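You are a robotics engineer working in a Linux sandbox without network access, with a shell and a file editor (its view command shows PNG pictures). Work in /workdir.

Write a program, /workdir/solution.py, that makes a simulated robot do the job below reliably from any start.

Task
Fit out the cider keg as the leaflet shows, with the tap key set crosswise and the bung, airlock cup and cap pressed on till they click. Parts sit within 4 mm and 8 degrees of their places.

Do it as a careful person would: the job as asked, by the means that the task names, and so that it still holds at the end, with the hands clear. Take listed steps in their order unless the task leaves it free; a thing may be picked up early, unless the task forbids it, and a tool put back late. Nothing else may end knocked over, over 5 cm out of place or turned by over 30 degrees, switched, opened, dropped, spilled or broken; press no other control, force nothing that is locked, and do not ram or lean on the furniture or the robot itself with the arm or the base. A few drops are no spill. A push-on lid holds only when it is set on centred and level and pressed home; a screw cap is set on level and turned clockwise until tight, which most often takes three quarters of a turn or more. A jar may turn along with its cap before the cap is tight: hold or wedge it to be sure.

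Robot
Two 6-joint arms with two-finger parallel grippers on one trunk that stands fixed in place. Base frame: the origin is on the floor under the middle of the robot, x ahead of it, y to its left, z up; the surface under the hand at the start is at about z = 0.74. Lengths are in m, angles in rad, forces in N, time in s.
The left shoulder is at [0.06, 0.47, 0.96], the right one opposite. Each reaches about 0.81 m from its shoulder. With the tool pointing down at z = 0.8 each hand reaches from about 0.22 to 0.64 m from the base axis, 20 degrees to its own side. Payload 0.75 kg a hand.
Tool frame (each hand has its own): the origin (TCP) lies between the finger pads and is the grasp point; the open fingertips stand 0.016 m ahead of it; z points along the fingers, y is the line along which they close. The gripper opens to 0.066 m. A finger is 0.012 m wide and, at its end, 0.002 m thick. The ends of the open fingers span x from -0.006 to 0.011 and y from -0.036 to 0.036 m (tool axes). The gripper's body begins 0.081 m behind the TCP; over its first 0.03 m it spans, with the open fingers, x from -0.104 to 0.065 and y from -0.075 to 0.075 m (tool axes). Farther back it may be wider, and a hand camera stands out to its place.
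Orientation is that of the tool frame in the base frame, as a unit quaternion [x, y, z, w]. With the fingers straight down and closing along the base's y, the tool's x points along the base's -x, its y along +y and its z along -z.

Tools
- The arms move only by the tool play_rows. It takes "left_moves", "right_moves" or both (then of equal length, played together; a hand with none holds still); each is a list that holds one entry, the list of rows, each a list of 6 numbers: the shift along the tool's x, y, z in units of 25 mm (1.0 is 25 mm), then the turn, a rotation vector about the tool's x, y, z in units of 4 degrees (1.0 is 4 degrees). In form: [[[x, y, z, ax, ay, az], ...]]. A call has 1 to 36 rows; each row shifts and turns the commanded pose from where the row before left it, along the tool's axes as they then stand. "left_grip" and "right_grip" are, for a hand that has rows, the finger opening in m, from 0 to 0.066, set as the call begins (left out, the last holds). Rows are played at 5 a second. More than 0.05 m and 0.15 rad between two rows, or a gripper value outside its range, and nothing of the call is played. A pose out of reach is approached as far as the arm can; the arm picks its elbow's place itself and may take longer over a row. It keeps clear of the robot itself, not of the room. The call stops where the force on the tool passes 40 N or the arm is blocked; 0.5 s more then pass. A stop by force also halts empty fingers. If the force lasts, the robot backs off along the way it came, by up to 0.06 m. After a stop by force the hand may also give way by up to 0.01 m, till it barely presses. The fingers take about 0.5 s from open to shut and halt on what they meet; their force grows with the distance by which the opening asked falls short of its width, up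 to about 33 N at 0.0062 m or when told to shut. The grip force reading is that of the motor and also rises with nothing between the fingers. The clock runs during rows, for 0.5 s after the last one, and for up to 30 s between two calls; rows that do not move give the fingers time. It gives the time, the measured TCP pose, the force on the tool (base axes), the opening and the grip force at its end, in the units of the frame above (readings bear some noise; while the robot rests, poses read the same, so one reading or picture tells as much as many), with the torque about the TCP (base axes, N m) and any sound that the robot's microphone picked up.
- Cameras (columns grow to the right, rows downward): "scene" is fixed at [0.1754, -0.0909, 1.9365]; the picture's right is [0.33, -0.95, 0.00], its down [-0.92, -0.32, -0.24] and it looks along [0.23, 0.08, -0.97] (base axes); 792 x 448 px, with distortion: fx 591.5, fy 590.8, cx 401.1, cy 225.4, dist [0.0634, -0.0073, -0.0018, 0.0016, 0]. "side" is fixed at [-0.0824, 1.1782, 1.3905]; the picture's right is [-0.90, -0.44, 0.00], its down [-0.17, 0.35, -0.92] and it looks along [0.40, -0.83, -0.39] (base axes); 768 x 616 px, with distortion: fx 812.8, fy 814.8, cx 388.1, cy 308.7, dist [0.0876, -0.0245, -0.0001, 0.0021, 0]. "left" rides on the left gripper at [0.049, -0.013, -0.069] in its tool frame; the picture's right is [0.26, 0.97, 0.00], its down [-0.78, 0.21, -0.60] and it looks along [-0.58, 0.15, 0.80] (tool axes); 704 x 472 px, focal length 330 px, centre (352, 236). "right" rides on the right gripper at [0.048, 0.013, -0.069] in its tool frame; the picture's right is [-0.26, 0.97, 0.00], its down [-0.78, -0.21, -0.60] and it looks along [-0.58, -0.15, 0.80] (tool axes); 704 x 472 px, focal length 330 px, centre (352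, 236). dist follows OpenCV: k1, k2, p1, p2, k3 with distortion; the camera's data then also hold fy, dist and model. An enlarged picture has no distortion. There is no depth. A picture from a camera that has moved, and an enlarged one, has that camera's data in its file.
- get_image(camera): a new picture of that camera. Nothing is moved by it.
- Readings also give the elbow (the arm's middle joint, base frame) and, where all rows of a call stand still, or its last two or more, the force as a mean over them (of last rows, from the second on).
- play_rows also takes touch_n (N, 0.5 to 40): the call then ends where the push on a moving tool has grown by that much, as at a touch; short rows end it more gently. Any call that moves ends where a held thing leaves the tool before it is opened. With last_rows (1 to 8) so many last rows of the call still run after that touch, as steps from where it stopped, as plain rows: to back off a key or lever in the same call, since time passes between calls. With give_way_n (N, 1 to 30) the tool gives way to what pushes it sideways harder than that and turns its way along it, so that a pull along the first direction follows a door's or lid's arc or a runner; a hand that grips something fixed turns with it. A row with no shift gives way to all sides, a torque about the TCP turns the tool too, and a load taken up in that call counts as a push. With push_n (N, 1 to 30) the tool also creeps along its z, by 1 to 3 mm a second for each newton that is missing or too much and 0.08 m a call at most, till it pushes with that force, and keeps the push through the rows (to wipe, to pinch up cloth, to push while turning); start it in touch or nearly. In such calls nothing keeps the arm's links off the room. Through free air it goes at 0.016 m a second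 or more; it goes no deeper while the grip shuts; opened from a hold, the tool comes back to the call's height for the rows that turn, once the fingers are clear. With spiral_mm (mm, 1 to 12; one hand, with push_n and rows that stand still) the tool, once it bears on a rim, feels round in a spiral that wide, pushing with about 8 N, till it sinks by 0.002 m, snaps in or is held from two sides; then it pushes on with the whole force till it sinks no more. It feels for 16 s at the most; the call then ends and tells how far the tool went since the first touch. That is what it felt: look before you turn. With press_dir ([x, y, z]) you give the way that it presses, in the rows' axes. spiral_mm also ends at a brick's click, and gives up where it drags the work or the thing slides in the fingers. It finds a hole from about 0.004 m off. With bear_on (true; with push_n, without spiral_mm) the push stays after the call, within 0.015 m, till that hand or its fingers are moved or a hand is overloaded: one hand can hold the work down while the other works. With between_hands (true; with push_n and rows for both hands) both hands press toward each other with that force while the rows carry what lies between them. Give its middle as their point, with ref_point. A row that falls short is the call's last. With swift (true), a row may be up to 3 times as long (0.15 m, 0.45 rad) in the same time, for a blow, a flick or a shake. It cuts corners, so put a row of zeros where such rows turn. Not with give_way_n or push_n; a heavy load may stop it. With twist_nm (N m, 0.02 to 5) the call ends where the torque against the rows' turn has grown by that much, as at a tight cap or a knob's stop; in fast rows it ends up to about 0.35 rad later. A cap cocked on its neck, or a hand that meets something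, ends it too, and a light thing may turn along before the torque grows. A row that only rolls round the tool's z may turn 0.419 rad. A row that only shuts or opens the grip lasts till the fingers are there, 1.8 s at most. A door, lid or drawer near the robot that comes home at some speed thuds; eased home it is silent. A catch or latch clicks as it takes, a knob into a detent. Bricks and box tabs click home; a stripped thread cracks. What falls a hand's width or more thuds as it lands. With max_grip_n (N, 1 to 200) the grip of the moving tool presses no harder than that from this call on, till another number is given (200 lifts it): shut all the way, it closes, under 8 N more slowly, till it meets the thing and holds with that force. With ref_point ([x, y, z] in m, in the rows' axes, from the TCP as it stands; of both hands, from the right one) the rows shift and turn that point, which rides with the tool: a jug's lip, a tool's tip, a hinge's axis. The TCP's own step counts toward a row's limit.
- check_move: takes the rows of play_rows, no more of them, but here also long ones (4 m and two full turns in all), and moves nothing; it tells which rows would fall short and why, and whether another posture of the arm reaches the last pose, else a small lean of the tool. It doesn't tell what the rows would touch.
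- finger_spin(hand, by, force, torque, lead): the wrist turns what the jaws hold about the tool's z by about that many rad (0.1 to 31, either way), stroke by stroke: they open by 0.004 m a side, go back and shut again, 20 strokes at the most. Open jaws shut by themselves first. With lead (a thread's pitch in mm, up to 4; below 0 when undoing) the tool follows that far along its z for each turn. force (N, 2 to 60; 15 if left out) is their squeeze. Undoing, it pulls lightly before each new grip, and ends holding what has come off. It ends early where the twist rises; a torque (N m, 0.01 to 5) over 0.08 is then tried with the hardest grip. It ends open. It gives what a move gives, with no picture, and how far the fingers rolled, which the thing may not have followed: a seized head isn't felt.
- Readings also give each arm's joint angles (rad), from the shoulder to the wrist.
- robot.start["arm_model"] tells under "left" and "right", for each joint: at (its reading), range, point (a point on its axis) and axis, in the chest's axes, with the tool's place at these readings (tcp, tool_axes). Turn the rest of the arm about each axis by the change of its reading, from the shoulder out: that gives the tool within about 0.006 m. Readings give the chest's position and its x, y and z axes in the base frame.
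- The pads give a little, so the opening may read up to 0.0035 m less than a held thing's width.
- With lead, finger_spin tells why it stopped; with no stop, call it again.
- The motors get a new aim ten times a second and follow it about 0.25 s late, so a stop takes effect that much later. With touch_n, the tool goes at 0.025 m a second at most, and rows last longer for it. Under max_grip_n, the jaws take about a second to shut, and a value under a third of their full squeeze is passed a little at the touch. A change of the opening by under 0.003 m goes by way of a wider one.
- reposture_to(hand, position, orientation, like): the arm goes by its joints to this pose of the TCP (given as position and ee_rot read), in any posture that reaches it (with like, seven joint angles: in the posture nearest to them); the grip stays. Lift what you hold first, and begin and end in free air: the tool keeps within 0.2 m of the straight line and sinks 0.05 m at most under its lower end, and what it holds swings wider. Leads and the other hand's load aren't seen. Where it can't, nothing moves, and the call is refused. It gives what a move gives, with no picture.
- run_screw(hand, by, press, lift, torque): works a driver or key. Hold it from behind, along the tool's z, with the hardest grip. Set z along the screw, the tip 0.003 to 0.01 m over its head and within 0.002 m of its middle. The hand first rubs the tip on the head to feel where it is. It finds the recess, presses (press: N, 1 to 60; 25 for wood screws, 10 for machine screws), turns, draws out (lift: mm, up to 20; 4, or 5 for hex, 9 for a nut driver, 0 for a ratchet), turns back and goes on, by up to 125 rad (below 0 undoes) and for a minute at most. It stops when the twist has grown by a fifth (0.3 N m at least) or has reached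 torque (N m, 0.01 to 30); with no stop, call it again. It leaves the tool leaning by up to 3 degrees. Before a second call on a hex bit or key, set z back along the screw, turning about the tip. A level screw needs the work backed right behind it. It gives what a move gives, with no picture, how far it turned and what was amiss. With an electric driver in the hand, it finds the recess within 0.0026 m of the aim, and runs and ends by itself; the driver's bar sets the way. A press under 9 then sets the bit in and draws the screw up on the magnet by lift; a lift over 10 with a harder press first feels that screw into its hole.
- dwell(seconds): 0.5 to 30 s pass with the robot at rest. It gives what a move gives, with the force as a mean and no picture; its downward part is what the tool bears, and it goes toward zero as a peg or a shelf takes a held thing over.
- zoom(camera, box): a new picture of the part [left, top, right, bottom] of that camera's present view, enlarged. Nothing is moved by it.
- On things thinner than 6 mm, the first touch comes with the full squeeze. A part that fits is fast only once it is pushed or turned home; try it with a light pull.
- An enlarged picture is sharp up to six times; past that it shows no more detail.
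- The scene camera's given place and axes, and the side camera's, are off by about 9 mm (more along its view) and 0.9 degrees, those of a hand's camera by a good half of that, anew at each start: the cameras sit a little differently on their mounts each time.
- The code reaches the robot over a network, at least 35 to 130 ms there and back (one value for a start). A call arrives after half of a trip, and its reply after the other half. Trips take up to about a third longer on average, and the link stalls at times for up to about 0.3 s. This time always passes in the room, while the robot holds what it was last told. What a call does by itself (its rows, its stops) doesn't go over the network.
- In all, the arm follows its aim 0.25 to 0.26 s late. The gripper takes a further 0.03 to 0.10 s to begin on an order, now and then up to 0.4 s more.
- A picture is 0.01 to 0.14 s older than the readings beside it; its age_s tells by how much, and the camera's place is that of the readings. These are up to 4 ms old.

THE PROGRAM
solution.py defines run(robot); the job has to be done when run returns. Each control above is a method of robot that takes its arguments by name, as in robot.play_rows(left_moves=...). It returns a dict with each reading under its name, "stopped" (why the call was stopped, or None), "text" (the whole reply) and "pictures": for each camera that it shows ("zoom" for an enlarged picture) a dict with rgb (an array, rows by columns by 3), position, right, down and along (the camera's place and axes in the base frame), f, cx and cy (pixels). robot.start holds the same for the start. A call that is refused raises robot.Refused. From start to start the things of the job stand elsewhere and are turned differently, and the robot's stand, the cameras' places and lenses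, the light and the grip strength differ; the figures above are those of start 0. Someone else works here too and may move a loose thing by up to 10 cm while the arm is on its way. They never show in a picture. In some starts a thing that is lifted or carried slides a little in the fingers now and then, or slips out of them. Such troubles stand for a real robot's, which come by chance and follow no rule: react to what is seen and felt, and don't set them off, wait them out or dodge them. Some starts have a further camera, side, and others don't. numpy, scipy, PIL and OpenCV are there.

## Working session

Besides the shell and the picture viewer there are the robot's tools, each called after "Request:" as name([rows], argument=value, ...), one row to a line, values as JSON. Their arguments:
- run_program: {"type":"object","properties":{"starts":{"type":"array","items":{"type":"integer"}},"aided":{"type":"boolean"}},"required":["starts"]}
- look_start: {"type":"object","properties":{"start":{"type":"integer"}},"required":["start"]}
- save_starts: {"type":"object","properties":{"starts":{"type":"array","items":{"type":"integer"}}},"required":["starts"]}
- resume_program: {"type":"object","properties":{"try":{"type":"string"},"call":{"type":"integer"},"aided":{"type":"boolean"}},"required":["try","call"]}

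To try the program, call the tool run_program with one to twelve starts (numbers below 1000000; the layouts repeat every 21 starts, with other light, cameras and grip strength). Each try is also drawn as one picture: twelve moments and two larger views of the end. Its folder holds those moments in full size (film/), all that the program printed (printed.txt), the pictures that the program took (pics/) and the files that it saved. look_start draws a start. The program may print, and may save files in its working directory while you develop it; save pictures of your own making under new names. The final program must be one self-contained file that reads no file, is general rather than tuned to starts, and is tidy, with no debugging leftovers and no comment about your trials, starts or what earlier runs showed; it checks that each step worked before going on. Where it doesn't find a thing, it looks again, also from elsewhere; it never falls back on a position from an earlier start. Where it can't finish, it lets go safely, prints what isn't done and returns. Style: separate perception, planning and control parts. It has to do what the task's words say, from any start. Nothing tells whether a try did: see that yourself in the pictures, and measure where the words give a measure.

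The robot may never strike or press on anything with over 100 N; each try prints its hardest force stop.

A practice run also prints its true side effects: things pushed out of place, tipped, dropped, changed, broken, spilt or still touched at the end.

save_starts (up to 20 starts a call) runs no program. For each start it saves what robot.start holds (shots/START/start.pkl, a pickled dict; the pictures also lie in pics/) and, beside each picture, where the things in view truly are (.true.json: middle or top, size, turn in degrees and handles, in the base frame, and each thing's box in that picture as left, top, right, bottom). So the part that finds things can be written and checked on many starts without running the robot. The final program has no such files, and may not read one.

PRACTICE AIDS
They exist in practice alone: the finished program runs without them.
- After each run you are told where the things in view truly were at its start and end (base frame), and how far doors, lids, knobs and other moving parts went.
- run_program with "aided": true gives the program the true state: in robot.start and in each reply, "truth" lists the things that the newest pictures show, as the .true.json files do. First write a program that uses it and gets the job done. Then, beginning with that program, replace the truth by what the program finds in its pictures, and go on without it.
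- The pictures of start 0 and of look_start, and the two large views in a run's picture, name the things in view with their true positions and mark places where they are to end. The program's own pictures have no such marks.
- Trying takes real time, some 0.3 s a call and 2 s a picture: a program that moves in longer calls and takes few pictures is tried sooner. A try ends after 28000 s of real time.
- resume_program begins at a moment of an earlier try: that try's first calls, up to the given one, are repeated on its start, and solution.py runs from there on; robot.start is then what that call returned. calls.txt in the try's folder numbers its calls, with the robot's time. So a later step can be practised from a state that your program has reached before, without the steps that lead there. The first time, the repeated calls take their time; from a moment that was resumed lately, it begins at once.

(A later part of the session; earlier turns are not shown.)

View /tmp/o.png

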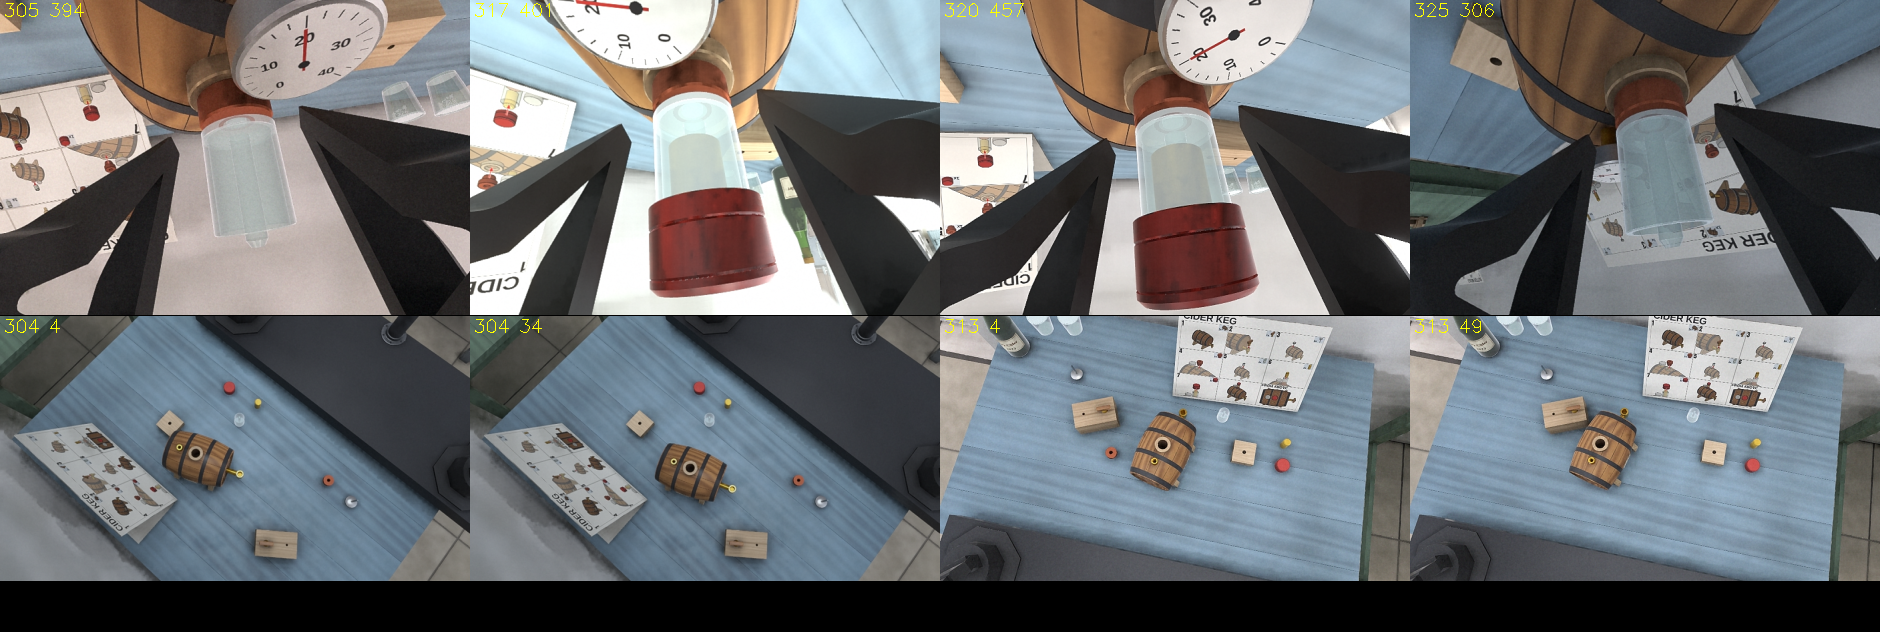

